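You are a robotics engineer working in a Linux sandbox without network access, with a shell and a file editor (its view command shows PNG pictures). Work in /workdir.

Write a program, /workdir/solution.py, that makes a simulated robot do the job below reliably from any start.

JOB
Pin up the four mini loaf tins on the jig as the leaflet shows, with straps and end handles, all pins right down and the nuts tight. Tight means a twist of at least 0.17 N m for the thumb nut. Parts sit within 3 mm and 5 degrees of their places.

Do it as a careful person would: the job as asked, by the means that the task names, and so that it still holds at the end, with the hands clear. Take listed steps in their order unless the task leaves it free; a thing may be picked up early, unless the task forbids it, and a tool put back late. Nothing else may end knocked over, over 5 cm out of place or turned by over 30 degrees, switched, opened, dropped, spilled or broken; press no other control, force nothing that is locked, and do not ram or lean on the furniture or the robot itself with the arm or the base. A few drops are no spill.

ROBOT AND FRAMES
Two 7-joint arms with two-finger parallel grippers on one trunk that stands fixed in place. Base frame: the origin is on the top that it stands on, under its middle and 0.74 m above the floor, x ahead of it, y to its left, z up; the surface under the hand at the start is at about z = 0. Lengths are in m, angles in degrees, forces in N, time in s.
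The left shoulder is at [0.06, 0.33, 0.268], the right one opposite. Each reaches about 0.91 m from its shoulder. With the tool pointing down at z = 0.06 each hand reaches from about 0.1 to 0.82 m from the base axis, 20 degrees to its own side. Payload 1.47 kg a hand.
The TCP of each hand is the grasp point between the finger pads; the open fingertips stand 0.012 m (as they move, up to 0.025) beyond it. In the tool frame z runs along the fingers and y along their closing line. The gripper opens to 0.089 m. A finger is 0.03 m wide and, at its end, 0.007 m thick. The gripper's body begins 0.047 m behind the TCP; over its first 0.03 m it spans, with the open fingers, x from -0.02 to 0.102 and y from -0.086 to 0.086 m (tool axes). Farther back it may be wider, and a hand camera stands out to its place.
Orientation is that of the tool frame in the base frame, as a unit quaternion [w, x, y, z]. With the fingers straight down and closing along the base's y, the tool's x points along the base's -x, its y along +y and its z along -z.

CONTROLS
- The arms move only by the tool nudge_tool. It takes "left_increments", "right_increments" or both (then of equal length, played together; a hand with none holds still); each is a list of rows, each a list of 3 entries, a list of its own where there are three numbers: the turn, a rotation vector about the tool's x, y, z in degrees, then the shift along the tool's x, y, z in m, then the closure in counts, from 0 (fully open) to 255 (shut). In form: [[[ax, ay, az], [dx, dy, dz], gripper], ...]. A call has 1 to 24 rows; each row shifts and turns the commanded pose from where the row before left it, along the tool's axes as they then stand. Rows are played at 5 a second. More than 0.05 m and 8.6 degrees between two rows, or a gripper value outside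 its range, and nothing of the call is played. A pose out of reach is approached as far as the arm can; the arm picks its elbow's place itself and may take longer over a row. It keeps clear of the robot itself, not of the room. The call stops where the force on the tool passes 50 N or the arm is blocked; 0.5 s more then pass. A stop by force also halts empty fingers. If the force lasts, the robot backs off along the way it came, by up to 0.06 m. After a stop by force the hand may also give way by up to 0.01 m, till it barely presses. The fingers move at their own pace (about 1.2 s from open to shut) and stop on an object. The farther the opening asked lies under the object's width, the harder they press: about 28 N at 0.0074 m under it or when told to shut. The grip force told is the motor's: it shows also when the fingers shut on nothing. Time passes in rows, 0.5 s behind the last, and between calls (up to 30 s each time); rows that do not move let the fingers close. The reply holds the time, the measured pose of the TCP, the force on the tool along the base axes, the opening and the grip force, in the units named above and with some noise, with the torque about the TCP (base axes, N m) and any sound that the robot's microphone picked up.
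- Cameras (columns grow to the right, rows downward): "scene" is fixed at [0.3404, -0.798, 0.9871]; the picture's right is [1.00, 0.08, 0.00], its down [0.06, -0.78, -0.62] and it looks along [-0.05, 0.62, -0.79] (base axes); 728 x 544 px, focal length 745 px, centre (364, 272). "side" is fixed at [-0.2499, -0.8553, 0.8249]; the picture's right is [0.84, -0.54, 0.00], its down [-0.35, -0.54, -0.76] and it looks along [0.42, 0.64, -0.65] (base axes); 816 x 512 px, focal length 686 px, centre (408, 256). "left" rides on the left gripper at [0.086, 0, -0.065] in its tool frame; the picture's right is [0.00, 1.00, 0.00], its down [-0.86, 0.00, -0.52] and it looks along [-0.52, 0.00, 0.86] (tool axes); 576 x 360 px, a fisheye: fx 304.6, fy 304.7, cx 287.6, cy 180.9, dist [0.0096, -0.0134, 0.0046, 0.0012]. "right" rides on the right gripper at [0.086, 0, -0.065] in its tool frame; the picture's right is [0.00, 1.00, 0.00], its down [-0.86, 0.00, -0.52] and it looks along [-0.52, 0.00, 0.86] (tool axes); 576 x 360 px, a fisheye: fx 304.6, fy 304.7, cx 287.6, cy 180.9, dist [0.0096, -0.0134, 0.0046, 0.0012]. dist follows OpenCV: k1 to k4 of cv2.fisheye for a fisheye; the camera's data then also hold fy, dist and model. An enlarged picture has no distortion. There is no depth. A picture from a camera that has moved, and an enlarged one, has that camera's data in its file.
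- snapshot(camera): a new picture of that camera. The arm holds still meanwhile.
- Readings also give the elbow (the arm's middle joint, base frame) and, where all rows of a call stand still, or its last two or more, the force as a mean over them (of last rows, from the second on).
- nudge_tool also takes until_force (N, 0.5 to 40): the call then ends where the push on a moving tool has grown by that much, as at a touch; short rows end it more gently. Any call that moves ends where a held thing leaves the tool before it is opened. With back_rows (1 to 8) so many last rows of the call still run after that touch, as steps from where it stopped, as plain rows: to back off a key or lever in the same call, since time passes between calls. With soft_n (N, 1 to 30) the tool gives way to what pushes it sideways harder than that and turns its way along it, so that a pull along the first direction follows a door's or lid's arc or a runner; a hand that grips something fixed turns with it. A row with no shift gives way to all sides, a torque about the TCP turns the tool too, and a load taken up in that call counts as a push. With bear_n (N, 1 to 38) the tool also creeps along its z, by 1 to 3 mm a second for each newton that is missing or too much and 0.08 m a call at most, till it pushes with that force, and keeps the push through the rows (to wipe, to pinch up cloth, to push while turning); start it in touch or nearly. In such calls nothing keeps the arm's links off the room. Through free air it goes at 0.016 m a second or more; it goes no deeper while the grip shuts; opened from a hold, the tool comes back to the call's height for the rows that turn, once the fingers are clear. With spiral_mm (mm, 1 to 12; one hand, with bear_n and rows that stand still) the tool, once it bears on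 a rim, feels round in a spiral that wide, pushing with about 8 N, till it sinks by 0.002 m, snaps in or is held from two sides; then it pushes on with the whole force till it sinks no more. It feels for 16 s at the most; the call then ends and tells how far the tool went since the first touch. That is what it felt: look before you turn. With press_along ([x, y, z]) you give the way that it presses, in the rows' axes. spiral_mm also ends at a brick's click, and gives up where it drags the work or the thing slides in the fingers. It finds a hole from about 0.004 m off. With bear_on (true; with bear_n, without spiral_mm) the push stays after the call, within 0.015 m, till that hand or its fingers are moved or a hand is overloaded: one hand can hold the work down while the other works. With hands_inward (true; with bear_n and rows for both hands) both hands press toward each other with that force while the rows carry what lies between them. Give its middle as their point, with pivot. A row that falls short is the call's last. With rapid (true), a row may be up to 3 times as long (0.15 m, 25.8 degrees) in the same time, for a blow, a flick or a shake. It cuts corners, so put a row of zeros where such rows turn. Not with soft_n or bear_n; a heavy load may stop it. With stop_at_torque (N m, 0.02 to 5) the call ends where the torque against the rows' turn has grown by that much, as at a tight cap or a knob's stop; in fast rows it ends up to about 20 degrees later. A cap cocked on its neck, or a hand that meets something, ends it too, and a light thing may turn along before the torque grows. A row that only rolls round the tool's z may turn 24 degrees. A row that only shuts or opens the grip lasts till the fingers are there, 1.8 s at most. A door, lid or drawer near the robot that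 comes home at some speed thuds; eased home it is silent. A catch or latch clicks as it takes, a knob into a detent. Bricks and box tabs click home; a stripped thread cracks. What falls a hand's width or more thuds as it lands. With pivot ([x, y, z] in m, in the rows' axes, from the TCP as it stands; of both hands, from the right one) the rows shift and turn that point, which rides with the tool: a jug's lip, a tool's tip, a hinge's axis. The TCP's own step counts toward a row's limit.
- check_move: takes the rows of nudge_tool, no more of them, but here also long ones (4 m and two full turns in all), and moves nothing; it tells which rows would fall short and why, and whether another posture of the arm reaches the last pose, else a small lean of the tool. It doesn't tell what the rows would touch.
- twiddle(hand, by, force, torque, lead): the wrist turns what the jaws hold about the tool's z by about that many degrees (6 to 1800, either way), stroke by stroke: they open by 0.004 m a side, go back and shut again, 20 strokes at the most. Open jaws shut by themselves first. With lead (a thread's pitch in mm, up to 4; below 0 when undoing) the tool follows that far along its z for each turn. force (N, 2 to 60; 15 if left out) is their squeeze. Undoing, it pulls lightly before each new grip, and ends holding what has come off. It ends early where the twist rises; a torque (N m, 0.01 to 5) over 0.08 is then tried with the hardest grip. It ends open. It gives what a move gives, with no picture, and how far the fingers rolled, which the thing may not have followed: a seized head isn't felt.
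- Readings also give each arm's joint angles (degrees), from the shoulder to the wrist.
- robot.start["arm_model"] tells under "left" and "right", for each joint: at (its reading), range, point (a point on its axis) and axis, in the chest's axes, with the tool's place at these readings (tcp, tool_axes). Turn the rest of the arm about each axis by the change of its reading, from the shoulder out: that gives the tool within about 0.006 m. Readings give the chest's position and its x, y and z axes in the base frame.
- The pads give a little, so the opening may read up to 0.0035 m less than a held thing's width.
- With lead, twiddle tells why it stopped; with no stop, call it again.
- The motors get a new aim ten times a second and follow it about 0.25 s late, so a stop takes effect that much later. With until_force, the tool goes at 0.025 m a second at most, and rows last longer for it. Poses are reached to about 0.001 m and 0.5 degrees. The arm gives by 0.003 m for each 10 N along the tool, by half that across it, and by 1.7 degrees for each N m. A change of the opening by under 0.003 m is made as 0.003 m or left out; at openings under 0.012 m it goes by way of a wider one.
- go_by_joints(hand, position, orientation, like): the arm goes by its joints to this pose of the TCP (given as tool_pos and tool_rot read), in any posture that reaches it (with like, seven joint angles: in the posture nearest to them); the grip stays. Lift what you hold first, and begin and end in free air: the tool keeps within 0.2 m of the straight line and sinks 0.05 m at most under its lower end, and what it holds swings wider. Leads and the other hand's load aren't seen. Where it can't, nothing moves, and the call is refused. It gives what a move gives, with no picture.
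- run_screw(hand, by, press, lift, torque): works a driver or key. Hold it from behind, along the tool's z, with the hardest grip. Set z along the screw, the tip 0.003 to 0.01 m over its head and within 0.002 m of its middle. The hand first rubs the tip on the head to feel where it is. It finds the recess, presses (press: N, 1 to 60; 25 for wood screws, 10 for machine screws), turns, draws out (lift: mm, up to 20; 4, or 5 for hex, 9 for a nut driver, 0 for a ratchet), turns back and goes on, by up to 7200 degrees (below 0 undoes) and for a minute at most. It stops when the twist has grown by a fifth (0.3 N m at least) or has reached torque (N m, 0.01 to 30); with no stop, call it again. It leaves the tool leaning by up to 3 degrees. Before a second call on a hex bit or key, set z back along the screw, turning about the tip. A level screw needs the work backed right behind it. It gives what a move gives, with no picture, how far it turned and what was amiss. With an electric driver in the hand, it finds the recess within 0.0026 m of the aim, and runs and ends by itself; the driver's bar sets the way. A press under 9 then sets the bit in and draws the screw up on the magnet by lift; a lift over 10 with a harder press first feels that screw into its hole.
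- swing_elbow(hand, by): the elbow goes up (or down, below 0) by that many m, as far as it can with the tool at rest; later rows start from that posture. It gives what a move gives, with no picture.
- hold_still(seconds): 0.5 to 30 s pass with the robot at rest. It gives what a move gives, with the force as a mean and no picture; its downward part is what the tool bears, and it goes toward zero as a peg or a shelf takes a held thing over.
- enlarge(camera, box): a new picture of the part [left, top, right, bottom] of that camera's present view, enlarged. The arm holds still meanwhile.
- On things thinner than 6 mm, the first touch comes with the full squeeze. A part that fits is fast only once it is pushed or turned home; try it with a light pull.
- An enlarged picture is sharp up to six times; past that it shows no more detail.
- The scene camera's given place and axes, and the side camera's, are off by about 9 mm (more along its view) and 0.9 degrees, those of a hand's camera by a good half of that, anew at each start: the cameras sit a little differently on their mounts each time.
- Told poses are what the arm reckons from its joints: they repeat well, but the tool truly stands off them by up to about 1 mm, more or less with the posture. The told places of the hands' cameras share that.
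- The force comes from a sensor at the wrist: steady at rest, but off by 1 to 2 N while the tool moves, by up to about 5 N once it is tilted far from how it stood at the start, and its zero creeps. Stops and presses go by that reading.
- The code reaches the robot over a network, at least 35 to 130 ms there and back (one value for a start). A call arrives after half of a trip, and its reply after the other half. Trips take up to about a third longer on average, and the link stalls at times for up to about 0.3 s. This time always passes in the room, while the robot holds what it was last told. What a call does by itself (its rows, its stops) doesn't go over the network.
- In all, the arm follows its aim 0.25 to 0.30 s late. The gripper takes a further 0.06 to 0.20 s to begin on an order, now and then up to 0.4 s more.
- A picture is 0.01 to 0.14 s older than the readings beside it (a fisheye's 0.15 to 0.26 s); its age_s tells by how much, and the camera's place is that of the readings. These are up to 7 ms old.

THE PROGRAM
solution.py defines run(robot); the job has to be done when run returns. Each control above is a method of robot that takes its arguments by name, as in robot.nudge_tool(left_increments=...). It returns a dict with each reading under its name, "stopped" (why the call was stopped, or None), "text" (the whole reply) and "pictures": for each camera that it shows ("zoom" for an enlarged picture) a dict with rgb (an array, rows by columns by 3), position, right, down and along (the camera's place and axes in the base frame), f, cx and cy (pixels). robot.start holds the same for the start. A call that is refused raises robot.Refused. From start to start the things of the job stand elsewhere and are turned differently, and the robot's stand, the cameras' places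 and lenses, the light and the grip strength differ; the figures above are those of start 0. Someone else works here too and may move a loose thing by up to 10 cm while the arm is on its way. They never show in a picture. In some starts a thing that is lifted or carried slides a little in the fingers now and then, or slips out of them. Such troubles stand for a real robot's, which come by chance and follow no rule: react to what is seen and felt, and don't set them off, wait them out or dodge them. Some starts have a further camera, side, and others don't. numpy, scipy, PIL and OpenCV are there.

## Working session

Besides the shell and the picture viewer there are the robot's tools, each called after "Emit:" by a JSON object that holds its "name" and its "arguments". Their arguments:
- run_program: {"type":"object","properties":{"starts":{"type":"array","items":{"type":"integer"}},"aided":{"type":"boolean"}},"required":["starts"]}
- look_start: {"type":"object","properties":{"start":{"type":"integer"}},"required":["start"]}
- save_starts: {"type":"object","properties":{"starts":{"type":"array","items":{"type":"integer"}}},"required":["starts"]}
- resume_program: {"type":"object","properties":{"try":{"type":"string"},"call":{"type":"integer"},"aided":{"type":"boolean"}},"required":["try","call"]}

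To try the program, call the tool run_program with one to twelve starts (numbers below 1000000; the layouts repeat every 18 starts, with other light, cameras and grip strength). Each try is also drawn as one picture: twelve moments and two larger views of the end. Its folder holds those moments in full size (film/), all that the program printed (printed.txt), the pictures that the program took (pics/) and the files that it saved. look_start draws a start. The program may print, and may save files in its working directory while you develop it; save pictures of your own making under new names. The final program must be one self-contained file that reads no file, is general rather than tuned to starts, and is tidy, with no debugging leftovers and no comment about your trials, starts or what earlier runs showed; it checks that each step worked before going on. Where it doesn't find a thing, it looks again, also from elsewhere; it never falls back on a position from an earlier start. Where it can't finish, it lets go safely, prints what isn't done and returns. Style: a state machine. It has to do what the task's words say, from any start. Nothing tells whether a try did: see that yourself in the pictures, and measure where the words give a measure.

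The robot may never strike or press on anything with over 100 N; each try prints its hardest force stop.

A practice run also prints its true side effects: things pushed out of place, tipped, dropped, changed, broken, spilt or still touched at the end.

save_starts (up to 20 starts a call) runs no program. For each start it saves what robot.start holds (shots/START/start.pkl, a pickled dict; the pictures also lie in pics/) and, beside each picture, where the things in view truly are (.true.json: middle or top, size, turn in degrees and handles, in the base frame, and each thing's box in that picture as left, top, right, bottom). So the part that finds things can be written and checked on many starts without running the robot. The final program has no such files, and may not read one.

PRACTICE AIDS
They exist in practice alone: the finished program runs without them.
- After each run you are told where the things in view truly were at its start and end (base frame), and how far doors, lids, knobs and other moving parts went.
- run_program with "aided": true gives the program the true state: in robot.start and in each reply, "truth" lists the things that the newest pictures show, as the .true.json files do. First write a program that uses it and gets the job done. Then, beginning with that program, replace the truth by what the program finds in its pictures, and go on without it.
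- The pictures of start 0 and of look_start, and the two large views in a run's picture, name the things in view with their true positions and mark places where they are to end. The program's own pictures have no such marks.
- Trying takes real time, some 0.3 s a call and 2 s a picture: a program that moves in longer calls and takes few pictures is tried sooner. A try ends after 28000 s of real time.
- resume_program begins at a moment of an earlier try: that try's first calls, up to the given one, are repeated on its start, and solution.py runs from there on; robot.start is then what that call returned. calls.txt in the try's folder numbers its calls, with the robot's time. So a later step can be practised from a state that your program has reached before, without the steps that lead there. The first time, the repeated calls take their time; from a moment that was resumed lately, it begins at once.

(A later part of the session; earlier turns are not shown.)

Emit:
{"name": "run_program", "arguments": {"starts": [1,20,21,22]}}

```text
start 1: the program ran to its end; ended at 1643 s after 1283 calls; force stops 0; side effects: jig nut is still touched; picture: runs/021_start1/film.png
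truly, at the start (base frame, m): mini loaf tin middle [0.094, 0.236, 0.021], turned 98.0 degrees; mini loaf tin middle [0.25, 0.453, 0.021], turned 32.0 degrees; mini loaf tin middle [0.381, 0.308, 0.021], turned -80.0 degrees; mini loaf tin middle [0.459, 0.402, 0.021], turned -82.0 degrees; flat strap middle [0.418, 0.05, 0.015], turned -90.0 degrees; flat strap middle [0.466, 0.05, 0.015], turned -90.0 degrees; tack pin middle [0.195, -0.205, 0.025], turned -90.0 degrees; tack pin middle [0.195, -0.25, 0.025], turned -90.0 degrees; tack pin middle [0.238, -0.205, 0.025], turned -90.0 degrees; tack pin middle [0.238, -0.25, 0.025], turned -90.0 degrees; tack pin middle [0.281, -0.205, 0.025], turned -90.0 degrees; tack pin middle [0.281, -0.25, 0.025], turned -90.0 degrees; tack pin middle [0.324, -0.205, 0.025], turned -90.0 degrees; tack pin middle [0.324, -0.25, 0.025], turned -90.0 degrees; end handle middle [0.478, -0.229, 0.009], turned -82.0 degrees; end handle middle [0.415, -0.327, 0.009], turned -101.0 degrees
truly, at the end (base frame, m): mini loaf tin middle [0.3, 0.167, 0.039], turned 91.0 degrees; mini loaf tin middle [0.3, 0.089, 0.039], turned -90.0 degrees; mini loaf tin middle [0.3, -0.067, 0.039], turned -89.0 degrees; mini loaf tin middle [0.3, 0.011, 0.039], turned -90.0 degrees; flat strap middle [0.268, 0.049, 0.061], turned -90.0 degrees; flat strap middle [0.331, 0.051, 0.061], turned -90.0 degrees; tack pin middle [0.084, 0.013, 0.007], turned 177.0 degrees; tack pin middle [0.42, -0.017, 0.007], turned 24.0 degrees; tack pin middle [0.332, 0.167, 0.063], turned 59.0 degrees; tack pin middle [0.332, 0.089, 0.063], turned -45.0 degrees; tack pin middle [0.268, -0.067, 0.063], turned -104.0 degrees; tack pin middle [0.268, 0.089, 0.063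], turned -45.0 degrees; tack pin middle [0.401, -0.173, 0.007], turned -29.0 degrees; tack pin middle [0.332, 0.011, 0.063], turned -105.0 degrees; end handle middle [0.3, -0.129, 0.071], turned -90.0 degrees; end handle middle [0.301, 0.229, 0.071], turned 90.0 degrees
1371.7 #1054 recover !!!!!!!! the left arm did not get there (stopped in row 8 (left hand): the held thing left the tool; the commanded pose is now the measured one)
1396.4 #1073 recover !!!!!!!! the left arm did not get there (stopped in row 13 (left hand): the held thing left the tool; the commanded pose is now the measured one)
1491.5 #1139 recover !!!!!!!! the left arm did not get there (stopped in row 24 (left hand): the held thing left the tool; the commanded pose is now the measured one)
1565.9 #1216 recover !!!!!!!! the thumb nut lay where it could not be gripped
1613.1 #1252 recover !!!!!!!! the thumb nut lay where it could not be gripped
    if time.time()-s.log[0][3]>BUDGET or len(s.log)>CALLS: raise RuntimeError('!!!! out of practice time')
RuntimeError: !!!! out of practice time
END t 1642.6

start 20: the program ran to its end; ended at 787 s after 598 calls; force stops 0; side effects: none; picture: runs/021_start20/film.png
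truly, at the start (base frame, m): mini loaf tin middle [0.138, 0.209, 0.021], turned 155.0 degrees; mini loaf tin middle [0.24, 0.46, 0.021], turned 104.0 degrees; mini loaf tin middle [0.403, 0.305, 0.021], turned -114.0 degrees; mini loaf tin middle [0.414, 0.451, 0.021], turned -95.0 degrees; flat strap middle [0.418, 0.05, 0.015], turned -90.0 degrees; flat strap middle [0.466, 0.05, 0.015], turned -90.0 degrees; tack pin middle [0.195, -0.205, 0.025], turned -90.0 degrees; tack pin middle [0.195, -0.25, 0.025], turned -90.0 degrees; tack pin middle [0.238, -0.205, 0.025], turned -90.0 degrees; tack pin middle [0.238, -0.25, 0.025], turned -90.0 degrees; tack pin middle [0.281, -0.205, 0.025], turned -90.0 degrees; tack pin middle [0.281, -0.25, 0.025], turned -90.0 degrees; tack pin middle [0.324, -0.205, 0.025], turned -90.0 degrees; tack pin middle [0.324, -0.25, 0.025], turned -90.0 degrees; end handle middle [0.43, -0.183, 0.009], turned -105.0 degrees; end handle middle [0.487, -0.288, 0.009], turned -102.0 degrees
truly, at the end (base frame, m): mini loaf tin middle [0.205, 0.165, 0.025], turned -2.0 degrees; mini loaf tin middle [0.3, 0.088, 0.039], turned 90.0 degrees; mini loaf tin middle [0.3, -0.067, 0.039], turned -90.0 degrees; mini loaf tin middle [0.3, 0.011, 0.039], turned -90.0 degrees; flat strap middle [0.418, 0.05, 0.015], turned -90.0 degrees; flat strap middle [0.466, 0.05, 0.015], turned -90.0 degrees; tack pin middle [0.195, -0.205, 0.025], turned -90.0 degrees; tack pin middle [0.195, -0.25, 0.025], turned -90.0 degrees; tack pin middle [0.238, -0.205, 0.025], turned -90.0 degrees; tack pin middle [0.238, -0.25, 0.025], turned -90.0 degrees; tack pin middle [0.281, -0.205, 0.025], turned -90.0 degrees; tack pin middle [0.281, -0.25, 0.025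], turned -90.0 degrees; tack pin middle [0.324, -0.205, 0.025], turned -90.0 degrees; tack pin middle [0.324, -0.25, 0.025], turned -90.0 degrees; end handle middle [0.43, -0.183, 0.009], turned -105.0 degrees; end handle middle [0.487, -0.288, 0.009], turned -102.0 degrees
 512.1 #396 recover !!!!!!!! the tin lay otherwise than it had seemed
 544.2 #415 recover !!!!!!!! the tin was no longer where it had been seen
 719.3 #557 recover !!!!!!!! the tin lay otherwise than it had seemed
 745.7 #575 recover !!!!!!!! the tin lay otherwise than it had seemed
 774.0 #590 recover !!!!!!!! the tin lay otherwise than it had seemed
 781.0 #597 give_up !!!!!!!! too many calls for one part
Stopped because too many calls for one part. Not done: 1 x tin, 2 x strap, 8 x pin, 2 x end handle, 4 x thumb nut
END t 786.9

start 21: the program ran to its end; ended at 1202 s after 896 calls; force stops 0; side effects: none; picture: runs/021_start21/film.png
truly, at the start (base frame, m): mini loaf tin middle [0.087, 0.578, 0.021], turned -55.0 degrees; mini loaf tin middle [0.073, 0.749, 0.021], turned -122.0 degrees; mini loaf tin middle [0.375, 0.727, 0.021], turned -86.0 degrees; mini loaf tin middle [0.345, 0.815, 0.021], turned -82.0 degrees; flat strap middle [0.418, 0.45, 0.015], turned -91.0 degrees; flat strap middle [0.466, 0.45, 0.015], turned -90.0 degrees; tack pin middle [0.195, 0.195, 0.025], turned -90.0 degrees; tack pin middle [0.195, 0.15, 0.025], turned -90.0 degrees; tack pin middle [0.238, 0.195, 0.025], turned -90.0 degrees; tack pin middle [0.238, 0.15, 0.025], turned -90.0 degrees; tack pin middle [0.281, 0.195, 0.025], turned -90.0 degrees; tack pin middle [0.281, 0.15, 0.025], turned -90.0 degrees; tack pin middle [0.324, 0.195, 0.025], turned -90.0 degrees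; tack pin middle [0.324, 0.15, 0.025], turned -90.0 degrees; end handle middle [0.456, 0.199, 0.009], turned 57.0 degrees; end handle middle [0.472, 0.075, 0.009], turned -88.0 degrees
truly, at the end (base frame, m): mini loaf tin middle [0.301, 0.333, 0.039], turned -90.0 degrees; mini loaf tin middle [0.3, 0.567, 0.039], turned 90.0 degrees; mini loaf tin middle [0.3, 0.411, 0.039], turned -90.0 degrees; mini loaf tin middle [0.3, 0.489, 0.039], turned -89.0 degrees; flat strap middle [0.268, 0.45, 0.061], turned -90.0 degrees; flat strap middle [0.332, 0.451, 0.061], turned -90.0 degrees; tack pin middle [0.268, 0.489, 0.063], turned 2.0 degrees; tack pin middle [0.333, 0.567, 0.063], turned 4.0 degrees; tack pin middle [0.268, 0.333, 0.063], turned -35.0 degrees; tack pin middle [0.094, 0.34, 0.007], turned 30.0 degrees; tack pin middle [0.393, 0.412, 0.007], turned -91.0 degrees; tack pin middle [0.268, 0.567, 0.063], turned 0.0 degrees; tack pin middle [0.332, 0.489, 0.063], turned -53.0 degrees; tack pin middle [0.332, 0.411, 0.063], turned -45.0 degrees; end handle middle [0.3, 0.629, 0.071], turned 89.0 degrees; end handle middle [0.299, 0.271, 0.071], turned -90.0 degrees
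 715.2 #548 recover !!!!!!!! the pin was no longer where it had been seen
 741.3 #569 recover !!!!!!!! the pin was no longer where it had been seen
 762.5 #585 recover !!!!!!!! the pin was no longer where it had been seen
 783.7 #603 recover !!!!!!!! the pin was no longer where it had been seen
 986.0 #740 recover !!!!!!!! the left arm did not get there (stopped in row 1 (left hand): the held thing left the tool; the commanded pose is now the measured one)
1070.3 #804 recover !!!!!!!! the left arm did not get there (stopped in row 3 (left hand): the held thing left the tool; the commanded pose is now the measured one)
1154.4 #862 recover !!!!!!!! the thumb nut had to be gripped afresh
END t 1202.5

start 22: the program ran to its end; ended at 893 s after 644 calls; force stops 0; side effects: none; picture: runs/021_start22/film.png
truly, at the start (base frame, m): mini loaf tin middle [0.166, 0.509, 0.021], turned -8.0 degrees; mini loaf tin middle [0.142, 0.693, 0.021], turned 137.0 degrees; mini loaf tin middle [0.369, 0.503, 0.021], turned -104.0 degrees; mini loaf tin middle [0.293, 0.665, 0.021], turned -82.0 degrees; flat strap middle [0.418, 0.25, 0.015], turned -90.0 degrees; flat strap middle [0.466, 0.25, 0.015], turned -90.0 degrees; tack pin middle [0.195, -0.005, 0.025], turned -90.0 degrees; tack pin middle [0.195, -0.05, 0.025], turned -90.0 degrees; tack pin middle [0.238, -0.005, 0.025], turned -90.0 degrees; tack pin middle [0.238, -0.05, 0.025], turned -90.0 degrees; tack pin middle [0.281, -0.005, 0.025], turned -90.0 degrees; tack pin middle [0.281, -0.05, 0.025], turned -90.0 degrees; tack pin middle [0.324, -0.005, 0.025], turned -90.0 degrees; tack pin middle [0.324, -0.05, 0.025], turned -90.0 degrees; end handle middle [0.447, -0.018, 0.009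], turned -96.0 degrees; end handle middle [0.473, -0.094, 0.009], turned -74.0 degrees
truly, at the end (base frame, m): mini loaf tin middle [0.3, 0.211, 0.039], turned -91.0 degrees; mini loaf tin middle [0.301, 0.367, 0.039], turned 90.0 degrees; mini loaf tin middle [0.3, 0.133, 0.039], turned -90.0 degrees; mini loaf tin middle [0.3, 0.289, 0.039], turned -90.0 degrees; flat strap middle [0.269, 0.25, 0.061], turned -90.0 degrees; flat strap middle [0.332, 0.25, 0.061], turned -90.0 degrees; tack pin middle [0.268, 0.211, 0.063], turned 15.0 degrees; tack pin middle [0.268, 0.367, 0.063], turned -1.0 degrees; tack pin middle [0.268, 0.133, 0.063], turned -76.0 degrees; tack pin middle [0.332, 0.288, 0.063], turned -45.0 degrees; tack pin middle [0.332, 0.367, 0.063], turned -174.0 degrees; tack pin middle [0.268, 0.289, 0.063], turned -44.0 degrees; tack pin middle [0.332, 0.133, 0.063], turned -90.0 degrees; tack pin middle [0.332, 0.211, 0.063], turned -45.0 degrees; end handle middle [0.3, 0.071, 0.071], turned -90.0 degrees; end handle middle [0.301, 0.429, 0.071], turned 90.0 degrees
 497.4 #357 recover !!!!!!!! the pin lay where it could not be gripped
 508.7 #371 recover !!!!!!!! the pin lay otherwise than it had seemed
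 518.1 #382 recover !!!!!!!! the pin was no longer where it had been seen
 557.7 #411 recover !!!!!!!! the pin had to be gripped afresh
 580.5 #431 recover !!!!!!!! forced drop
 645.8 #476 recover !!!!!!!! the fingers did not close on the end handle
 700.2 #513 recover !!!!!!!! the left arm did not get there (stopped in row 24 (left hand): the held thing left the tool; the commanded pose is now the measured one)
END t 892.6
```

```bash
cd /workdir; grep -c . runs/021_*/out.txt; awk "/======== 3 /{f=1} f" runs/021_start20/out.txt | cut -c1-170 | uniq | awk '/no way/{n++; if(n>2) next} !/no way/{if(n>2) print "      ("n" no way)"; n=0} {print}' | head -130
```

```text
runs/021_start1/out.txt:634
runs/021_start20/out.txt:139
runs/021_start21/out.txt:412
runs/021_start22/out.txt:341
 217.4 #146 next_step ======== 3 tin [0.    0.117]
 217.4 #146 search 
      #166 spot 
 222.1 #166 search 
      #186 spot 
 254.7 #186 search 
      #208 spot 
 275.1 #208 search 
      #228 spot 
 298.7 #228 search 
      #243 spot (0.000 0.118 z6 l13 y-191)
 319.4 #243 approach 
      #243 to_seat 56 errands [('l', -2.9), ('r', -2.9), ('r', -2.6)]
      #247 look 0.62 d [  2.3 -17.4  -3.1] (-0.002 0.117 z8 l13 y-180) 
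 335.4 #247 recover !!!!!!!! the tin lay otherwise than it had seemed
 338.2 #249 search 
         no way (room) travel l [0.21 0.48 0.26] f12 l0
      #257 spot 
 353.2 #257 approach 
      #257 to_seat 56 errands [('l', -3.0), ('r', -2.9), ('r', -2.6)]
         no way (room) way_in l [0.3  0.17 0.06] f0 l-13
      #263 look 0.57 d [-14.1  10.  -11.1] (-0.012 0.113 z-6 l9 y-183) 
 363.9 #263 recover !!!!!!!! the tin was no longer where it had been seen
 367.0 #265 search 
      #289 spot 
 372.0 #289 search 
      #309 spot 
 392.8 #309 search 
      #330 spot 
 413.4 #330 search 
      #353 spot 
 447.3 #353 search 
      #375 spot 
 468.2 #375 search 
      #392 spot (-0.000 0.115 z2 l13 y-192)
 493.3 #392 approach 
      #392 to_seat 52 errands [('l', -2.9), ('r', -2.7), ('r', -2.3)]
      #396 look 0.64 d [  9.2 -17.4  -1.7] (0.001 0.117 z5 l17 y-181) 
 512.1 #396 recover !!!!!!!! the tin lay otherwise than it had seemed
 515.3 #398 search 
      #407 spot 
 525.6 #407 approach 
      #407 to_seat 40 errands [('r', -2.5), ('r', -2.1), ('r', -1.6)]
      #415 look 0.53 d [-4.8 21.2  0.8] (-0.002 0.116 z8 l13 y-181) 
 544.2 #415 recover !!!!!!!! the tin was no longer where it had been seen
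 547.1 #417 search 
      #440 spot 
 553.0 #440 search 
      #457 spot 
 576.0 #457 search 
      #474 spot 
 595.6 #474 search 
      #494 spot 
 615.5 #494 search 
      #512 spot 
 640.6 #512 search 
      #534 spot 
 663.0 #534 search 
      #551 spot (0.000 0.116 z4 l13 y-190)
 690.0 #551 approach 
      #551 to_seat 52 errands [('l', -2.9), ('r', -2.3), ('r', -2.3)]
      #557 look 0.63 d [ -1.9 -13.1  -6.7] (-0.005 0.118 z1 l12 y-178) 
 719.3 #557 recover !!!!!!!! the tin lay otherwise than it had seemed
 722.3 #559 search 
      #567 spot 
 726.9 #567 approach 
      #567 to_seat 44 errands [('r', -2.5), ('r', -2.1), ('l', -2.0)]
      #575 look 0.60 d [ 2.5 20.9 12.4] (-0.003 0.118 z12 l18 y-182) 
 745.7 #575 recover !!!!!!!! the tin lay otherwise than it had seemed
 748.5 #577 search 
         no way (room) travel l [0.21 0.48 0.26] f12 l0
      #585 spot 
 764.2 #585 approach 
      #585 to_seat 56 errands [('l', -2.9), ('r', -2.9), ('r', -2.6)]
      #590 look 0.67 d [  2.5 -23.3  -7.6] (-0.001 0.117 z7 l13 y-179) 
 774.0 #590 recover !!!!!!!! the tin lay otherwise than it had seemed
 776.9 #592 search 
 781.0 #597 give_up !!!!!!!! too many calls for one part
Stopped because too many calls for one part. Not done: 1 x tin, 2 x strap, 8 x pin, 2 x end handle, 4 x thumb nut
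 781.0 #597 retreat 
END t 786.9
```

View /workdir/runs/021_start20/film.png

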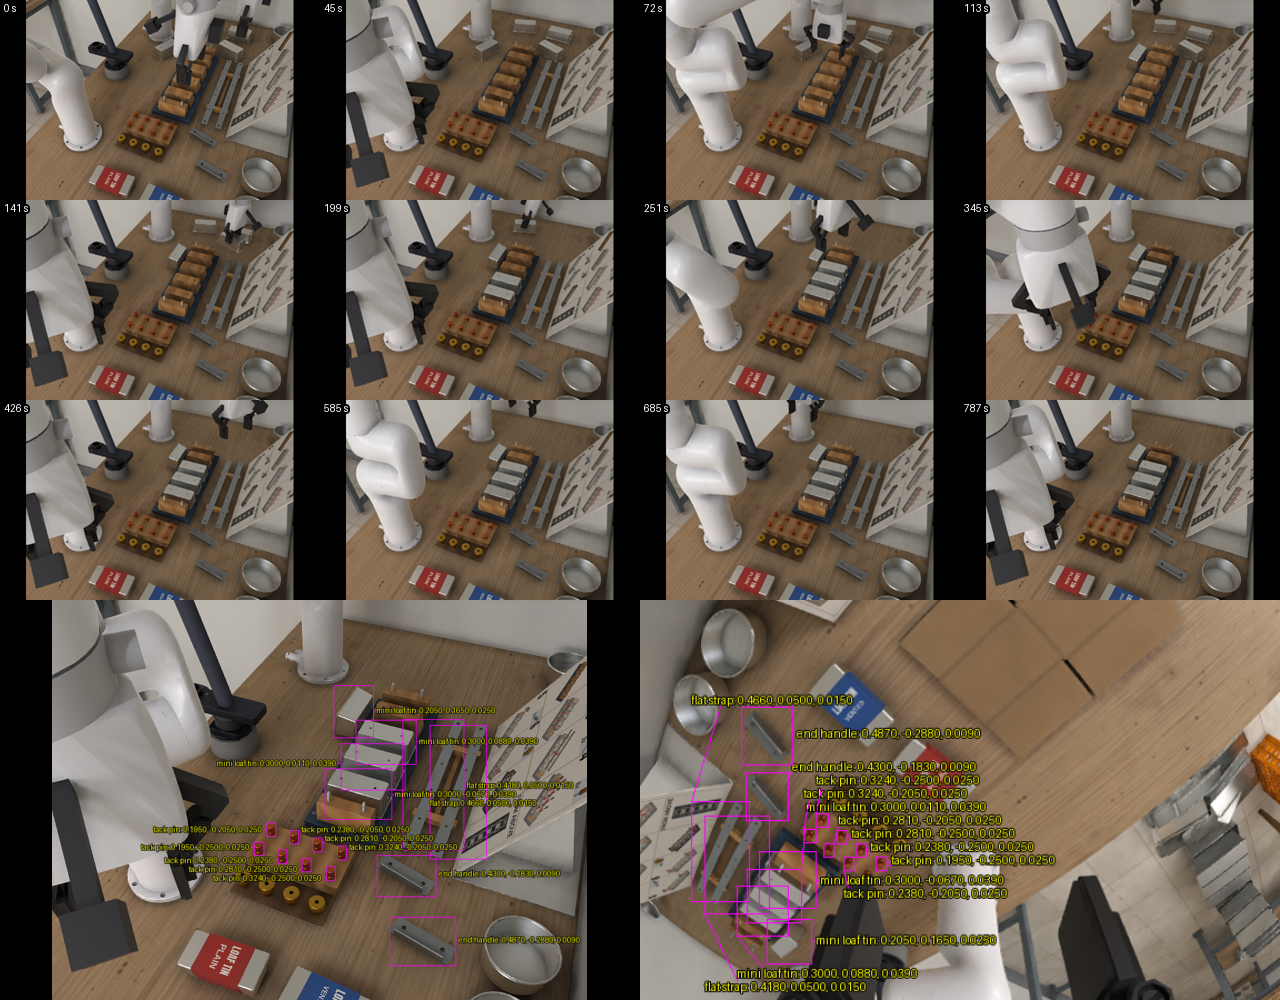

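```bash
cd /workdir; awk "/======== 0 /{f=1} /======== 3 /{f=0} f" runs/021_start20/out.txt | cut -c1-200 | head -40; grep -n "tin" runs/021_start20/printed.txt | head -3; cat runs/021_start20/calls.txt | sed -n 50,75p | cut -c1-200
```

```text
  71.7 #45 next_step ======== 0 tin [ 0.    -0.117]
  71.7 #45 search 
      #49 spot (0.103 0.255 z0 l0 y-203) (0.113 0.401 z-0 l0 y-185) (-0.059 0.410 z-0 l0 y15) (-0.162 0.160 z-0 l0 y65)
  76.5 #49 approach 
      #49 to_seat 188 errands [('l', 1.8), ('r', 2.0), ('l', 2.3)]
         no way (arm) way_in r [0.14 0.21 0.05] f65 l0
         no way (arm) way_in r [0.14 0.21 0.05] f65 l15
         no way (arm) way_in r [0.13 0.19 0.05] f65 l0
         no way (arm) way_in r [0.14 0.21 0.05] f65 l30
         no way (arm) way_in r [0.14 0.21 0.05] f245 l-0
         no way (arm) way_in r [0.4  0.31 0.05] f-23 l0
         no way (arm) way_in r [0.13 0.19 0.05] f65 l15
         no way (arm) way_in r [0.14 0.21 0.05] f245 l-15
         no way (arm) way_in r [0.4  0.31 0.05] f157 l-0
         no way (arm) way_in r [0.13 0.19 0.05] f65 l-15
         no way (arm) <genexpr> r [ 0.29 -0.07  0.07] f180 l-30
         no way (arm) <genexpr> r [ 0.29 -0.07  0.07] f180 l-30
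         no way (arm) <genexpr> r [ 0.29 -0.07  0.07] f180 l-30
      #67 look 0.92 d [-0.5 -2.4 -0. ]  
  88.4 #68 grasp right part (-0.163 0.158 z-0 l0 y65) facing 245 lean -30 cost 3.65 -> seat -0 -30 
  94.2 #71 carry w 0.0505 f 27.2
      #73 nudge_tool {} [0.2364, 0.1473, 0.1234] F [-0.3, -0.8, -1.8] w 0.0032 row 8 (right): the held thing left the tool 
  96.8 #73 recover !!!!!!!! the right arm did not get there (stopped in row 8 (right hand): the held thing left the tool; the commanded pose is now the measured one)
 100.9 #77 search 
      #91 spot 
 107.9 #91 approach 
      #91 to_seat 156 errands [('l', 1.8), ('l', 2.3), ('l', 2.4)]
      #97 look 0.94 d [ 0.3 -0.6 -0. ] (0.103 0.255 z-0 l0 y-204) 
 134.2 #98 grasp left part (0.103 0.255 z-0 l0 y-204) facing -24 lean 0 cost 1.75 -> seat -0 0 
 141.1 #101 carry w 0.0500 f 27.3
      #105 in_grip 0.95 d [-0.6 -0.1 -0.2] [ 0.   0.4 -0.2] 
 155.7 #109 check [0.3005, -0.0674, 0.0625]
      #111 look 0.94 d [-0.1 -0.4 -0. ]  
 157.6 #111 next_step ======== 1 tin [ 0.    -0.039]
 157.6 #111 approach 
      #111 to_seat 102 errands [('l', 2.0), ('l', 2.6), ('l', 2.6)]
      #115 look 0.92 d [2.7 1.2 1. ] (0.115 0.401 z-0 l2 y-185) 
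 165.0 #116 grasp left part (0.115 0.401 z-0 l2 y-185) facing -5 lean 2 cost 2.02 -> seat -0 0 
 172.3 #119 carry w 0.0495 f 27.1
      #123 in_grip 0.93 d [ 0.1 -0.2 -0.7] [ 0.5  0.  -0. ] 
1: 512.1 #396 recover !!!!!!!! the tin lay otherwise than it had seemed
2: 544.2 #415 recover !!!!!!!! the tin was no longer where it had been seen
3: 719.3 #557 recover !!!!!!!! the tin lay otherwise than it had seemed
50 77.6 s check_move
51 77.7 s check_move
52 77.9 s check_move
53 78.0 s check_move
54 78.1 s check_move
55 78.2 s check_move
56 78.3 s check_move
57 78.5 s check_move
58 78.6 s check_move
59 78.8 s check_move
60 78.9 s check_move
61 84.3 s nudge_tool
62 86.6 s nudge_tool
63 86.8 s check_move
64 86.9 s check_move
65 87.0 s check_move
66 87.2 s check_move
67 87.3 s enlarge
68 88.4 s nudge_tool
69 90.8 s nudge_tool
70 92.6 s nudge_tool
71 94.2 s nudge_tool
72 94.5 s check_move
73 96.8 s nudge_tool
74 97.7 s nudge_tool
75 99.5 s nudge_tool
```

```bash
cd /workdir; cat > w/brief.sh <<'E'
#!/bin/bash
# brief.sh run from_call to_call
awk -v a=$2 -v b=${3:-99999} '{ if (match($0,/#[0-9]+/)) c=substr($0,RSTART+1,RLENGTH-1)+0; if (c>=a && c<=b) print }' /workdir/runs/$1/out.txt | grep -v "until_force': [346]} .*touch $\|sight_socket\| search $\| approach $" | cut -c1-${W:-190} | sed 's/the left arm did not get there (stopped in//; s/the right arm did not get there (stopped in//; s/; the commanded pose is now the measured one)//' | awk '/no way/{n++; next} {if(n) print "      ("n" no way)"; n=0; print}'
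E
chmod +x w/brief.sh; grep -n "!!!!\|====\|FORCED" runs/021_start21/out.txt | cut -c1-130 | sed 's/the left arm did not get there (stopped in//'
```

```text
4:  40.2 #24 next_step ======== 0 tin [ 0.    -0.117]
16:  71.2 #45 next_step ======== 1 tin [ 0.    -0.039]
27: 101.2 #65 next_step ======== 2 tin [0.    0.039]
37: 127.9 #82 next_step ======== 3 tin [0.    0.117]
51: 168.1 #109 next_step ======== 4 strap [-0.032  0.   ]
62: 196.2 #131 next_step ======== 5 strap [0.032 0.   ]
71: 216.9 #149 next_step ======== 6 pin [-0.032 -0.117]
85: 255.7 #175 next_step ======== 7 pin [ 0.032 -0.117]
97: 284.8 #195 next_step ======== 8 pin [-0.032 -0.039]
103:      FORCED DROP at [ 0.1168 -0.0388  0.0911] share 0.77
104: 301.6 #208 recover !!!!!!!! forced drop
120: 346.0 #243 next_step ======== 9 pin [ 0.032 -0.039]
132: 377.1 #264 next_step ======== 10 pin [-0.032  0.039]
138:      FORCED DROP at [-0.092  -0.0324  0.073 ] share 0.75
139: 397.6 #276 recover !!!!!!!! forced drop
146: 424.4 #296 recover !!!!!!!! the pin was no longer where it had been seen
152: 446.4 #312 recover !!!!!!!! the pin was no longer where it had been seen
167: 491.0 #346 next_step ======== 11 pin [0.032 0.039]
171: 494.0 #350 recover !!!!!!!! the pin lay otherwise than it had seemed
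177: 508.4 #365 recover !!!!!!!! the pin lay otherwise than it had seemed
183: 534.2 #383 recover !!!!!!!! the pin was no longer where it had been seen
189: 550.8 #398 recover !!!!!!!! the pin was no longer where it had been seen
196: 572.4 #419 recover !!!!!!!! the pin lay otherwise than it had seemed
202: 588.4 #434 recover !!!!!!!! the pin lay otherwise than it had seemed
208: 603.8 #449 recover !!!!!!!! the pin was no longer where it had been seen
215: 624.8 #467 recover !!!!!!!! the fingers did not close on the pin
221: 644.6 #488 recover !!!!!!!! the pin lay otherwise than it had seemed
227: 661.6 #503 recover !!!!!!!! the pin lay otherwise than it had seemed
236: 696.5 #532 recover !!!!!!!! the fingers did not close on the pin
242: 715.2 #548 recover !!!!!!!! the pin was no longer where it had been seen
248: 741.3 #569 recover !!!!!!!! the pin was no longer where it had been seen
255: 762.5 #585 recover !!!!!!!! the pin was no longer where it had been seen
261: 783.7 #603 recover !!!!!!!! the pin was no longer where it had been seen
280: 841.8 #642 next_step ======== 12 pin [-0.032  0.117]
291: 877.9 #663 next_step ======== 13 pin [0.032 0.117]
303: 913.5 #685 next_step ======== 14 end handle [ 0.    -0.176]
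315: 943.3 #707 next_step ======== 15 end handle [0.    0.176]
325: 968.6 #725 next_step ======== 16 thumb nut [-0.032 -0.176]
334: 986.0 #740 recover !!!!!!!!  row 1 (left hand): the held thing left the tool; the c
349:1028.8 #774 next_step ======== 17 thumb nut [ 0.032 -0.176]
362:1059.0 #795 next_step ======== 18 thumb nut [-0.032  0.176]
368:1070.3 #804 recover !!!!!!!!  row 3 (left hand): the held thing left the tool; the c
383:1119.2 #838 next_step ======== 19 thumb nut [0.032 0.176]
392:1154.4 #862 recover !!!!!!!! the thumb nut had to be gripped afresh
```

```bash
cd /workdir; grep -n "!!!!\|====\|FORCED" runs/021_start1/out.txt | cut -c1-130 | sed 's/the left arm did not get there (stopped in//'
```

```text
5:  71.1 #44 next_step ======== 0 tin [ 0.    -0.117]
17: 113.8 #68 next_step ======== 1 tin [ 0.    -0.039]
27: 140.7 #85 next_step ======== 2 tin [0.    0.039]
37: 171.3 #103 next_step ======== 3 tin [0.    0.117]
55: 231.8 #140 recover !!!!!!!! the tin lay where it could not be gripped
67: 268.2 #166 next_step ======== 4 strap [-0.032  0.   ]
79: 296.8 #188 next_step ======== 5 strap [0.032 0.   ]
89: 316.4 #205 next_step ======== 6 pin [-0.032 -0.117]
102: 352.9 #229 next_step ======== 7 pin [ 0.032 -0.117]
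108:      FORCED DROP at [ 0.1174 -0.1958  0.0463] share 0.47
109: 366.8 #241 recover !!!!!!!! forced drop
123: 409.1 #278 next_step ======== 8 pin [-0.032 -0.039]
135: 437.5 #298 next_step ======== 9 pin [ 0.032 -0.039]
146: 466.5 #318 next_step ======== 10 pin [-0.032  0.039]
160: 497.4 #341 next_step ======== 11 pin [0.032 0.039]
172: 528.0 #362 next_step ======== 12 pin [-0.032  0.117]
178: 533.3 #367 recover !!!!!!!! the left arm did not get there (out of reach)
184: 546.6 #382 recover !!!!!!!! the pin lay otherwise than it had seemed
190: 564.2 #396 recover !!!!!!!! the pin lay otherwise than it had seemed
196: 579.2 #408 recover !!!!!!!! the pin lay otherwise than it had seemed
202: 593.4 #422 recover !!!!!!!! the pin lay otherwise than it had seemed
208: 619.0 #442 recover !!!!!!!! the pin lay otherwise than it had seemed
222: 649.2 #468 recover !!!!!!!! the pin lay otherwise than it had seemed
228: 667.9 #484 recover !!!!!!!! the pin lay otherwise than it had seemed
236: 678.2 #494 recover !!!!!!!! the pin was no longer where it had been seen
242: 691.9 #507 recover !!!!!!!! the pin was no longer where it had been seen
259: 746.8 #545 recover !!!!!!!! the pin was not felt in its place
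265: 765.4 #563 recover !!!!!!!! the pin was no longer where it had been seen
271: 787.2 #582 recover !!!!!!!! the pin was no longer where it had been seen
277: 802.6 #595 recover !!!!!!!! the pin was no longer where it had been seen
286: 831.3 #615 recover !!!!!!!! the fingers did not close on the pin
292: 850.4 #631 recover !!!!!!!! the pin was no longer where it had been seen
302: 885.2 #658 recover !!!!!!!! the pin was not made out between the fingers
305: 889.5 #663 recover !!!!!!!! the pin was not made out between the fingers
308: 893.9 #668 recover !!!!!!!! the pin was not made out between the fingers
312: 902.0 #674 recover !!!!!!!! the pin had to be gripped afresh
318: 922.1 #691 recover !!!!!!!! the pin lay otherwise than it had seemed
324: 943.0 #708 recover !!!!!!!! the pin was no longer where it had been seen
330: 962.6 #724 recover !!!!!!!! the pin lay otherwise than it had seemed
336: 983.4 #742 give_up !!!!!!!! the pin lay otherwise than it had seemed
337:!!!!!!!! SKIPPED pin
339: 986.4 #744 next_step ======== 13 pin [0.032 0.117]
347:      FORCED DROP at [ 0.1169 -0.0615  0.0443] share 0.61
348:1010.1 #760 recover !!!!!!!! forced drop
354:1025.4 #777 recover !!!!!!!! the pin lay otherwise than it had seemed
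360:1038.8 #791 recover !!!!!!!! the pin lay otherwise than it had seemed
366:1052.2 #803 recover !!!!!!!! the pin lay otherwise than it had seemed
373:1068.0 #817 recover !!!!!!!! the pin was no longer where it had been seen
379:1080.0 #829 recover !!!!!!!! the pin lay otherwise than it had seemed
385:1096.3 #844 recover !!!!!!!! the pin lay otherwise than it had seemed
391:1111.9 #858 recover !!!!!!!! the pin was no longer where it had been seen
398:1137.0 #878 recover !!!!!!!! the fingers did not close on the pin
404:1151.8 #892 recover !!!!!!!! the pin lay otherwise than it had seemed
410:1172.6 #910 recover !!!!!!!! the pin was no longer where it had been seen
419:1200.5 #933 recover !!!!!!!! the fingers did not close on the pin
425:1215.8 #949 recover !!!!!!!! the pin was no longer where it had been seen
448:1281.7 #995 next_step ======== 14 end handle [ 0.    -0.176]
460:1314.3 #1019 next_step ======== 15 end handle [0.    0.176]
470:1346.1 #1039 next_step ======== 16 thumb nut [-0.032 -0.176]
479:1371.7 #1054 recover !!!!!!!!  row 8 (left hand): the held thing left the tool; the 
488:1396.4 #1073 recover !!!!!!!!  row 13 (left hand): the held thing left the tool; the
503:1433.0 #1104 next_step ======== 17 thumb nut [ 0.032 -0.176]
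516:1469.1 #1128 next_step ======== 18 thumb nut [-0.032  0.176]
525:1491.5 #1139 recover !!!!!!!!  row 24 (left hand): the held thing left the tool; the
541:1534.8 #1172 next_step ======== 19 thumb nut [0.032 0.176]
572:1565.9 #1216 recover !!!!!!!! the thumb nut lay where it could not be gripped
590:1613.1 #1252 recover !!!!!!!! the thumb nut lay where it could not be gripped
631:    if time.time()-s.log[0][3]>BUDGET or len(s.log)>CALLS: raise RuntimeError('!!!! out of practice time')
633:RuntimeError: !!!! out of practice time
```

```bash
cd /workdir; W=260 w/brief.sh 021_start21 195 470 | grep -v "to_seat"
```

```text
      #195 touch_top -0.2
 284.8 #195 next_step ======== 8 pin [-0.032 -0.039]
      #200 look 0.94 d [-0.1 -0.1 -0. ]  
 290.6 #201 grasp left part (-0.019 -0.256 z25 l0 y-225) facing -45 lean -15 cost 1.39 -> seat 0 -15 
 294.9 #204 carry w 0.0135 f 21.1
      FORCED DROP at [ 0.1168 -0.0388  0.0911] share 0.77
 301.6 #208 recover !!!!!!!! forced drop
      #220 spot (0.080 -0.037 z-0 l90 y-0)
      #224 look 0.94 d [-1.6  0.3 -0. ] (-0.104 -0.256 z25 l0 y-225) 
 318.7 #225 grasp left part (-0.104 -0.256 z25 l0 y-225) facing -45 lean -15 cost 1.47 -> seat 0 -15 
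 323.5 #228 carry w 0.0135 f 20.9
      #231 in_grip 0.88 d [ 2.3 -0.1 -1.1] [ 0.1  0.2 -0. ] 
      #233 in_grip 0.88 d [ 0.  -0.1 -0. ] [0.  0.1 0. ] 
 338.6 #238 check [0.2756, 0.4115, 0.0922]
      #243 touch_top -0.1
 346.0 #243 next_step ======== 9 pin [ 0.032 -0.039]
      #248 look 0.96 d [ 0.2  0.1 -0. ] (0.024 -0.301 z25 l0 y-225) 
 352.2 #249 grasp left part (0.024 -0.301 z25 l0 y-225) facing -45 lean -0 cost 1.06 -> seat 0 0 
 357.2 #252 carry w 0.0135 f 21.1
      #255 in_grip 0.77 d [ 0.8 -0.2 -0.7] [-0.5 -0.6 -0. ] 
 369.6 #259 check [0.3351, 0.4112, 0.0934]
      #264 touch_top -0.3
 377.1 #264 next_step ======== 10 pin [-0.032  0.039]
      #268 look 0.93 d [-0.7 -0.3  0. ] (-0.062 -0.301 z25 l0 y-225) 
 382.2 #269 grasp left part (-0.062 -0.301 z25 l0 y-225) facing -45 lean 0 cost 1.38 -> seat 45 0 
 387.1 #272 carry w 0.0135 f 21.1
      FORCED DROP at [-0.092  -0.0324  0.073 ] share 0.75
 397.6 #276 recover !!!!!!!! forced drop
      (1 no way)
      #291 spot (-0.020 -0.299 z25 l0 y0) (-0.041 -0.109 z59 l27 y-237)
      #296 look 0.00 d [0. 0. 0.] (-0.041 -0.109 z59 l27 y-226) 
 424.4 #296 recover !!!!!!!! the pin was no longer where it had been seen
      #306 spot (0.023 -0.049 z61 l29 y-143)
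      #312 look 0.00 d [0. 0. 0.] (0.023 -0.049 z61 l29 y-137) 
 446.4 #312 recover !!!!!!!! the pin was no longer where it had been seen
      #322 spot (0.042 -0.107 z77 l14 y48) (0.080 -0.037 z-0 l90 y-1) (-0.014 -0.037 z78 l17 y1)
      #327 look 0.75 d [ -9.7  -1.9 -11.3] (-0.026 -0.039 z67 l10 y-180) 
      #329 look 0.76 d [-0.9 -0.4  0.1] (-0.026 -0.039 z67 l10 y-180) 
 467.5 #330 grasp left part (-0.026 -0.039 z67 l10 y-180) facing -0 lean -8 cost -2.32 -> seat 45 3 
 472.2 #333 carry w 0.0135 f 21.0
      #336 in_grip 0.74 d [ 0.7 -0.2 -3.3] [-0.3  0.  -0. ] 
 483.6 #341 check [0.2705, 0.4904, 0.0985]
      #346 touch_top -0.2
 491.0 #346 next_step ======== 11 pin [0.032 0.039]
      #350 look 0.71 d [-4.1 -8.2 -1.1] (0.041 -0.117 z57 l25 y21) 
 494.0 #350 recover !!!!!!!! the pin lay otherwise than it had seemed
      #361 spot (0.042 -0.107 z59 l22 y48) (0.080 -0.037 z-0 l90 y-0)
      #365 look 0.65 d [-4.5 -4.7 -3.8] (0.039 -0.109 z58 l36 y48) 
 508.4 #365 recover !!!!!!!! the pin lay otherwise than it had seemed
      #377 spot (0.024 -0.048 z60 l29 y-122)
      #383 look 0.00 d [0. 0. 0.] (0.024 -0.048 z60 l29 y-131) 
 534.2 #383 recover !!!!!!!! the pin was no longer where it had been seen
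      #393 spot (0.041 -0.107 z77 l14 y48) (0.080 -0.037 z-0 l90 y-0)
      #398 look 0.17 d [ -6.9 -10.    0.1] (0.035 -0.117 z77 l14 y-225) 
 550.8 #398 recover !!!!!!!! the pin was no longer where it had been seen
      #412 spot (-0.019 -0.300 z25 l0 y0) (0.080 -0.037 z-0 l90 y-0) (0.043 -0.116 z60 l25 y1) (0.043 -0.046 z60 l28 y-25)
      #417 look 0.63 d [ 0.8 -0.1 -0.2] (0.045 -0.047 z62 l38 y149) 
      #419 look 0.76 d [ 1.  -0.7 -9.6] (0.042 -0.045 z69 l17 y-211) 
 572.4 #419 recover !!!!!!!! the pin lay otherwise than it had seemed
      #430 spot (0.042 -0.107 z77 l14 y48) (0.080 -0.037 z-0 l90 y-0)
      #434 look 0.71 d [-4.   6.5  7.4] (0.040 -0.034 z57 l25 y46) 
 588.4 #434 recover !!!!!!!! the pin lay otherwise than it had seemed
      #445 spot (0.042 -0.107 z77 l14 y48) (0.079 -0.037 z-0 l90 y-1)
      #449 look 0.57 d [-51.7 -30.1 -42.9] (-0.022 -0.076 z16 l128 y60) 
 603.8 #449 recover !!!!!!!! the pin was no longer where it had been seen
      #460 spot (0.080 -0.037 z-0 l90 y-0)
      #464 look 0.77 d [-1.4 -2.  -0.1] (0.040 -0.109 z77 l14 y-135) 
 621.4 #465 grasp left part (0.040 -0.109 z77 l14 y-135) facing 45 lean 0 cost -2.12 -> seat 90 14 
 624.8 #467 recover !!!!!!!! the fingers did not close on the pin
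```

```bash
cd /workdir; W=230 w/brief.sh 021_start1 229 425 | grep -v "to_seat\|touch_top\| check \| carry "; echo ......; W=230 w/brief.sh 021_start1 1039 1290 | grep -v "touch_top\| check \| carry "
```

```text
 352.9 #229 next_step ======== 7 pin [ 0.032 -0.117]
      #233 look 0.91 d [0.1 0.1 0. ]  
 357.3 #234 grasp left part (0.024 -0.256 z25 l0 y-225) facing -45 lean -0 cost 0.58 -> seat -45 -0 
      FORCED DROP at [ 0.1174 -0.1958  0.0463] share 0.47
 366.8 #241 recover !!!!!!!! forced drop
      #258 spot (-0.103 -0.255 z25 l0 y0) (-0.061 -0.255 z25 l0 y0) (-0.018 -0.300 z25 l0 y0) (0.025 -0.300 z25 l0 y0) (-0.060 -0.299 z25 l0 y0) (-0.103 -0.300 z25 l4 y0) (0.095 -0.236 z-0 l90 y61)
      #262 look 0.93 d [-1.3 -0.9 -0. ] (-0.062 -0.256 z25 l0 y-225) 
 385.7 #263 grasp left part (-0.062 -0.256 z25 l0 y-225) facing -45 lean -0 cost 0.71 -> seat -45 0 
      #269 in_grip 0.84 d [ 1.1  0.  -0.8] [-0.2 -0.3 -0. ] 
 409.1 #278 next_step ======== 8 pin [-0.032 -0.039]
      #282 look 0.94 d [-1.6 -1.1  0. ] (-0.105 -0.256 z25 l0 y-225) 
 414.1 #283 grasp left part (-0.105 -0.256 z25 l0 y-225) facing -45 lean -0 cost 0.96 -> seat -45 0 
      #289 in_grip 0.80 d [ 0.7 -0.1 -1.5] [-0.8 -0.5  0. ] 
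 437.5 #298 next_step ======== 9 pin [ 0.032 -0.039]
      #302 look 0.93 d [-0.5 -0.8  0. ] (0.024 -0.301 z25 l0 y-225) 
 442.6 #303 grasp left part (0.024 -0.301 z25 l0 y-225) facing -45 lean 0 cost 1.08 -> seat -45 -0 
      #309 in_grip 0.84 d [ 1.1 -0.1 -0.7] [-0.3 -0.4  0. ] 
 466.5 #318 next_step ======== 10 pin [-0.032  0.039]
      (1 no way)
      #323 look 0.94 d [-1.1 -1.3  0. ] (-0.019 -0.301 z25 l0 y-225) 
 471.6 #324 grasp left part (-0.019 -0.301 z25 l0 y-225) facing -45 lean -0 cost 1.41 -> seat -45 0 
      (1 no way)
      #332 in_grip 0.83 d [ 0.9 -0.  -0.8] [-0.2 -0.4  0. ] 
 497.4 #341 next_step ======== 11 pin [0.032 0.039]
      #345 look 0.89 d [-2.8 -1.7  0. ] (-0.062 -0.301 z25 l0 y0) 
 502.7 #346 grasp left part (-0.062 -0.301 z25 l0 y90) facing 270 lean 0 cost 1.44 -> seat -45 0 
      #353 in_grip 0.84 d [ 0.8  0.1 -1. ] [-0.4  0.3  0. ] 
 528.0 #362 next_step ======== 12 pin [-0.032  0.117]
      (1 no way)
      #366 look 0.91 d [-1.2 -1.1  0.1] (-0.105 -0.301 z25 l0 y0) 
      #367 nudge_tool {} [0.1958, -0.2503, 0.0937] F [-0.1, 0.0, 0.2] w 0.0244 None ['left hand out of reach, approached as far as the arm can:row 1 (row 1: the arm would meet the other arm; short by 0.015 m and 3.0 degrees)']
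 533.3 #367 recover !!!!!!!! the left arm did not get there (out of reach)
      #378 spot (-0.104 -0.300 z25 l0 y0) (0.095 -0.236 z-0 l90 y61) (0.042 -0.128 z77 l14 y-48)
      #382 look 0.65 d [-5.8  6.3 -2.3] (0.040 -0.126 z58 l39 y134) 
 546.6 #382 recover !!!!!!!! the pin lay otherwise than it had seemed
      #390 spot (-0.103 -0.301 z25 l0 y0) (0.095 -0.235 z-0 l90 y61)
      #396 look 0.80 d [ 4.3 -4.6 -0.7] (0.042 -0.128 z74 l18 y-48) 
 564.2 #396 recover !!!!!!!! the pin lay otherwise than it had seemed
      #404 spot (0.095 -0.236 z-0 l90 y61) (-0.105 -0.301 z25 l0 y0)
      #408 look 0.72 d [-5.9  3.5  1.8] (0.033 -0.127 z57 l26 y-95) 
 579.2 #408 recover !!!!!!!! the pin lay otherwise than it had seemed
      #418 spot (0.046 -0.108 z78 l15 y25) (0.045 0.032 z77 l14 y-24) (0.095 -0.235 z-0 l90 y62)
      #422 look 0.66 d [-8.7  3.4 -2.8] (0.040 0.031 z58 l38 y135) 
 593.4 #422 recover !!!!!!!! the pin lay otherwise than it had seemed
......
      #1039 look 0.67 d [ 0.4 -0.1 -0. ]  
1346.1 #1039 next_step ======== 16 thumb nut [-0.032 -0.176]
      #1044 spot (-0.019 -0.356 z4 l0 y0) (0.025 -0.355 z4 l0 y0) (-0.105 -0.355 z4 l0 y0) (-0.062 -0.355 z4 l0 y0)
      #1044 to_seat 157 errands [('r', 0.8), ('l', 1.1), ('l', 1.1)]
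      #1048 look 0.77 d [ 0.1  0.5 -0. ]  
1365.3 #1049 grasp left part (-0.019 -0.355 z4 l0 y-180) facing 0 lean -0 cost 1.12 -> seat -0 0 
      #1054 nudge_tool {} [0.1837, -0.1888, 0.0622] F [-0.3, 0.1, -0.5] w 0.0 row 8 (left): the held thing left the tool 
1371.7 #1054 recover !!!!!!!!  row 8 (left hand): the held thing left the tool
      #1063 spot (-0.204 -0.278 z-0 l73 y-62)
      #1063 to_seat 113 errands [('r', 0.8), ('r', 0.9), ('r', 0.9)]
      #1067 look 0.77 d [ 0.  -0.2 -0. ] (-0.062 -0.356 z4 l0 y-180) 
1388.3 #1068 grasp left part (-0.062 -0.356 z4 l0 y-180) facing 0 lean -0 cost 1.13 -> seat -0 -0 
      #1073 nudge_tool {} [0.1838, -0.1268, 0.13] F [-0.2, 0.0, -0.4] w 0.0 row 13 (left): the held thing left the tool 
1396.4 #1073 recover !!!!!!!!  row 13 (left hand): the held thing left the tool
      #1083 spot (-0.118 -0.176 z0 l0 y0) (-0.204 -0.277 z0 l73 y-61)
      #1083 to_seat 116 errands [('l', 0.4), ('l', 0.4), ('l', 0.4)]
      #1087 look 0.86 d [-0.2 -0.3 -0. ] (-0.118 -0.176 z-0 l0 y90) 
1411.5 #1088 grasp left part (-0.118 -0.176 z-0 l0 y90) facing 270 lean -0 cost 0.37 -> seat 270 -0 
      #1094 in_grip 0.83 d [ 0.5  0.1 -0.8] [-0.2  0.1 -0. ] 
1425.5 #1098 tighten 
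      proud 0.0005600000000000188
1433.0 #1104 next_step ======== 17 thumb nut [ 0.032 -0.176]
      #1104 to_seat 72 errands [('r', 0.8), ('r', 0.9), ('r', 0.9)]
      #1110 look 0.86 d [-1.3  0.8 -0. ] (0.024 -0.355 z4 l0 y-180) 
1444.1 #1111 grasp right part (0.024 -0.355 z4 l0 y-180) facing 0 lean -0 cost 0.77 -> seat 45 0 
      #1117 in_grip 0.90 d [ 0.9 -0.  -1.3] [-0.2 -0.  -0. ] 
1461.5 #1122 tighten 
      proud -0.00043999999999998207
1469.1 #1128 next_step ======== 18 thumb nut [-0.032  0.176]
      #1128 to_seat 24 errands [('l', 3.3), ('l', 3.5), ('l', 3.6)]
      (1 no way)
      #1133 look 0.92 d [ 0.5 -0.4 -0. ] (-0.105 -0.356 z4 l0 y-180) 
1480.8 #1134 grasp left part (-0.105 -0.356 z4 l0 y-180) facing 0 lean -15 cost 3.32 -> seat 45 -15 
      (1 no way)
      #1139 nudge_tool {} [0.4213, 0.1713, 0.0685] F [-0.1, -0.4, 0.2] w 0.0 row 24 (left): the held thing left the tool 
1491.5 #1139 recover !!!!!!!!  row 24 (left hand): the held thing left the tool
      #1148 spot (0.118 0.081 z15 l0 y0)
      #1148 to_seat 42 errands [('r', 0.8), ('r', 0.8), ('r', 0.8)]
      #1152 look 0.89 d [ -1.1  -1.  -15.5] (0.117 0.080 z0 l0 y0) 
      #1154 look 0.87 d [0.3 0.2 0. ] (0.117 0.080 z0 l0 y0) 
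1510.4 #1155 grasp left part (0.117 0.080 z0 l0 y-225) facing -45 lean -0 cost 1.12 -> seat -45 -0 
      #1161 in_grip 0.88 d [ 1.  0. -1.] [-0.3  0.3  0. ] 
1527.4 #1166 tighten 
      proud 0.0005600000000000188
1534.8 #1172 next_step ======== 19 thumb nut [0.032 0.176]
      #1172 to_seat 2 errands [('l', 5.0), ('r', 7.3)]
      (6 no way)
      #1186 to_lay_by 1 errands [('l', 3.5)]
      (1 no way)
1544.8 #1189 drag 
      #1189 drags 480 errands [('l', 1.9), ('l', 2.0), ('l', 2.0)]
      (16 no way)
      #1212 look 0.86 d [-0.9  1.1 -0.1] (-0.203 -0.276 z0 l73 y-62) 
      #1215 nudge_tool {'bear_n': 5} [0.0903, -0.2315, 0.0704] F [0.5, 0.0, 0.5] w 0.0039 None ["right hand out of reach, approached as far as the arm can:row 1 (row 1: the arm would meet the robot's body; short by 0.0 m and 0.0 d
1565.9 #1216 recover !!!!!!!! the thumb nut lay where it could not be gripped
      #1226 spot (-0.204 -0.278 z0 l73 y-62)
      #1226 to_seat 1 errands []
      (7 no way)
      #1240 to_lay_by 0 errands []
1581.5 #1240 drag 
      #1240 drags 480 errands [('r', 3.4), ('r', 3.5), ('r', 3.5)]
      (1 no way)
      #1248 look 0.80 d [-0.1  1.6 -0.1] (-0.204 -0.276 z-0 l73 y-62) 
1613.1 #1252 recover !!!!!!!! the thumb nut lay where it could not be gripped
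      #1261 spot (-0.192 -0.268 z0 l90 y-67)
      #1261 to_seat 0 errands []
      (7 no way)
      #1274 to_lay_by 13 errands [('l', 1.9), ('l', 2.0), ('l', 2.9)]
      #1278 look 0.84 d [-0.1  0.6  0. ] (-0.192 -0.268 z0 l90 y-67) 
1637.5 #1279 grasp left part (-0.192 -0.268 z0 l90 y-67) facing -67 lean 35 cost 1.88 -> LAYBY [0.11 0.39 0.01] 60 18 
Traceback (most recent call last):
  File "solution.py", line 2056, in run
    try: _run(robot)
         ~~~~^^^^^^^
  File "solution.py", line 1917, in run
    Job(robot).run()
    ~~~~~~~~~~~~~~^^
  File "solution.py", line 1499, in run
    state = state()
  File "solution.py", line 1979, in new
    try: return old(self)
                ~~~^^^^^^
  File "solution.py", line 1751, in carry
    hand.move(*route, step=0.03, settle=2)
    ~~~~~~~~~^^^^^^^^^^^^^^^^^^^^^^^^^^^^^
  File "solution.py", line 2012, in move
    return _move(self,*stops,**k)
  File "solution.py", line 466, in move
    stopped = self.play(poses + poses[-1:] * settle)
  File "solution.py", line 441, in play
    self.reading = self.robot.nudge_tool(
                   ~~~~~~~~~~~~~~~~~~~~~^
  File "solution.py", line 1931, in f
    if time.time()-s.log[0][3]>BUDGET or len(s.log)>CALLS: raise RuntimeError('!!!! out of practice time')
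                                                           ^^^^^^^^^^^^^^^^^^^^^^^^^^^^^^^^^^^^^^^^^^^^^^^
RuntimeError: !!!! out of practice time
END t 1642.6
```

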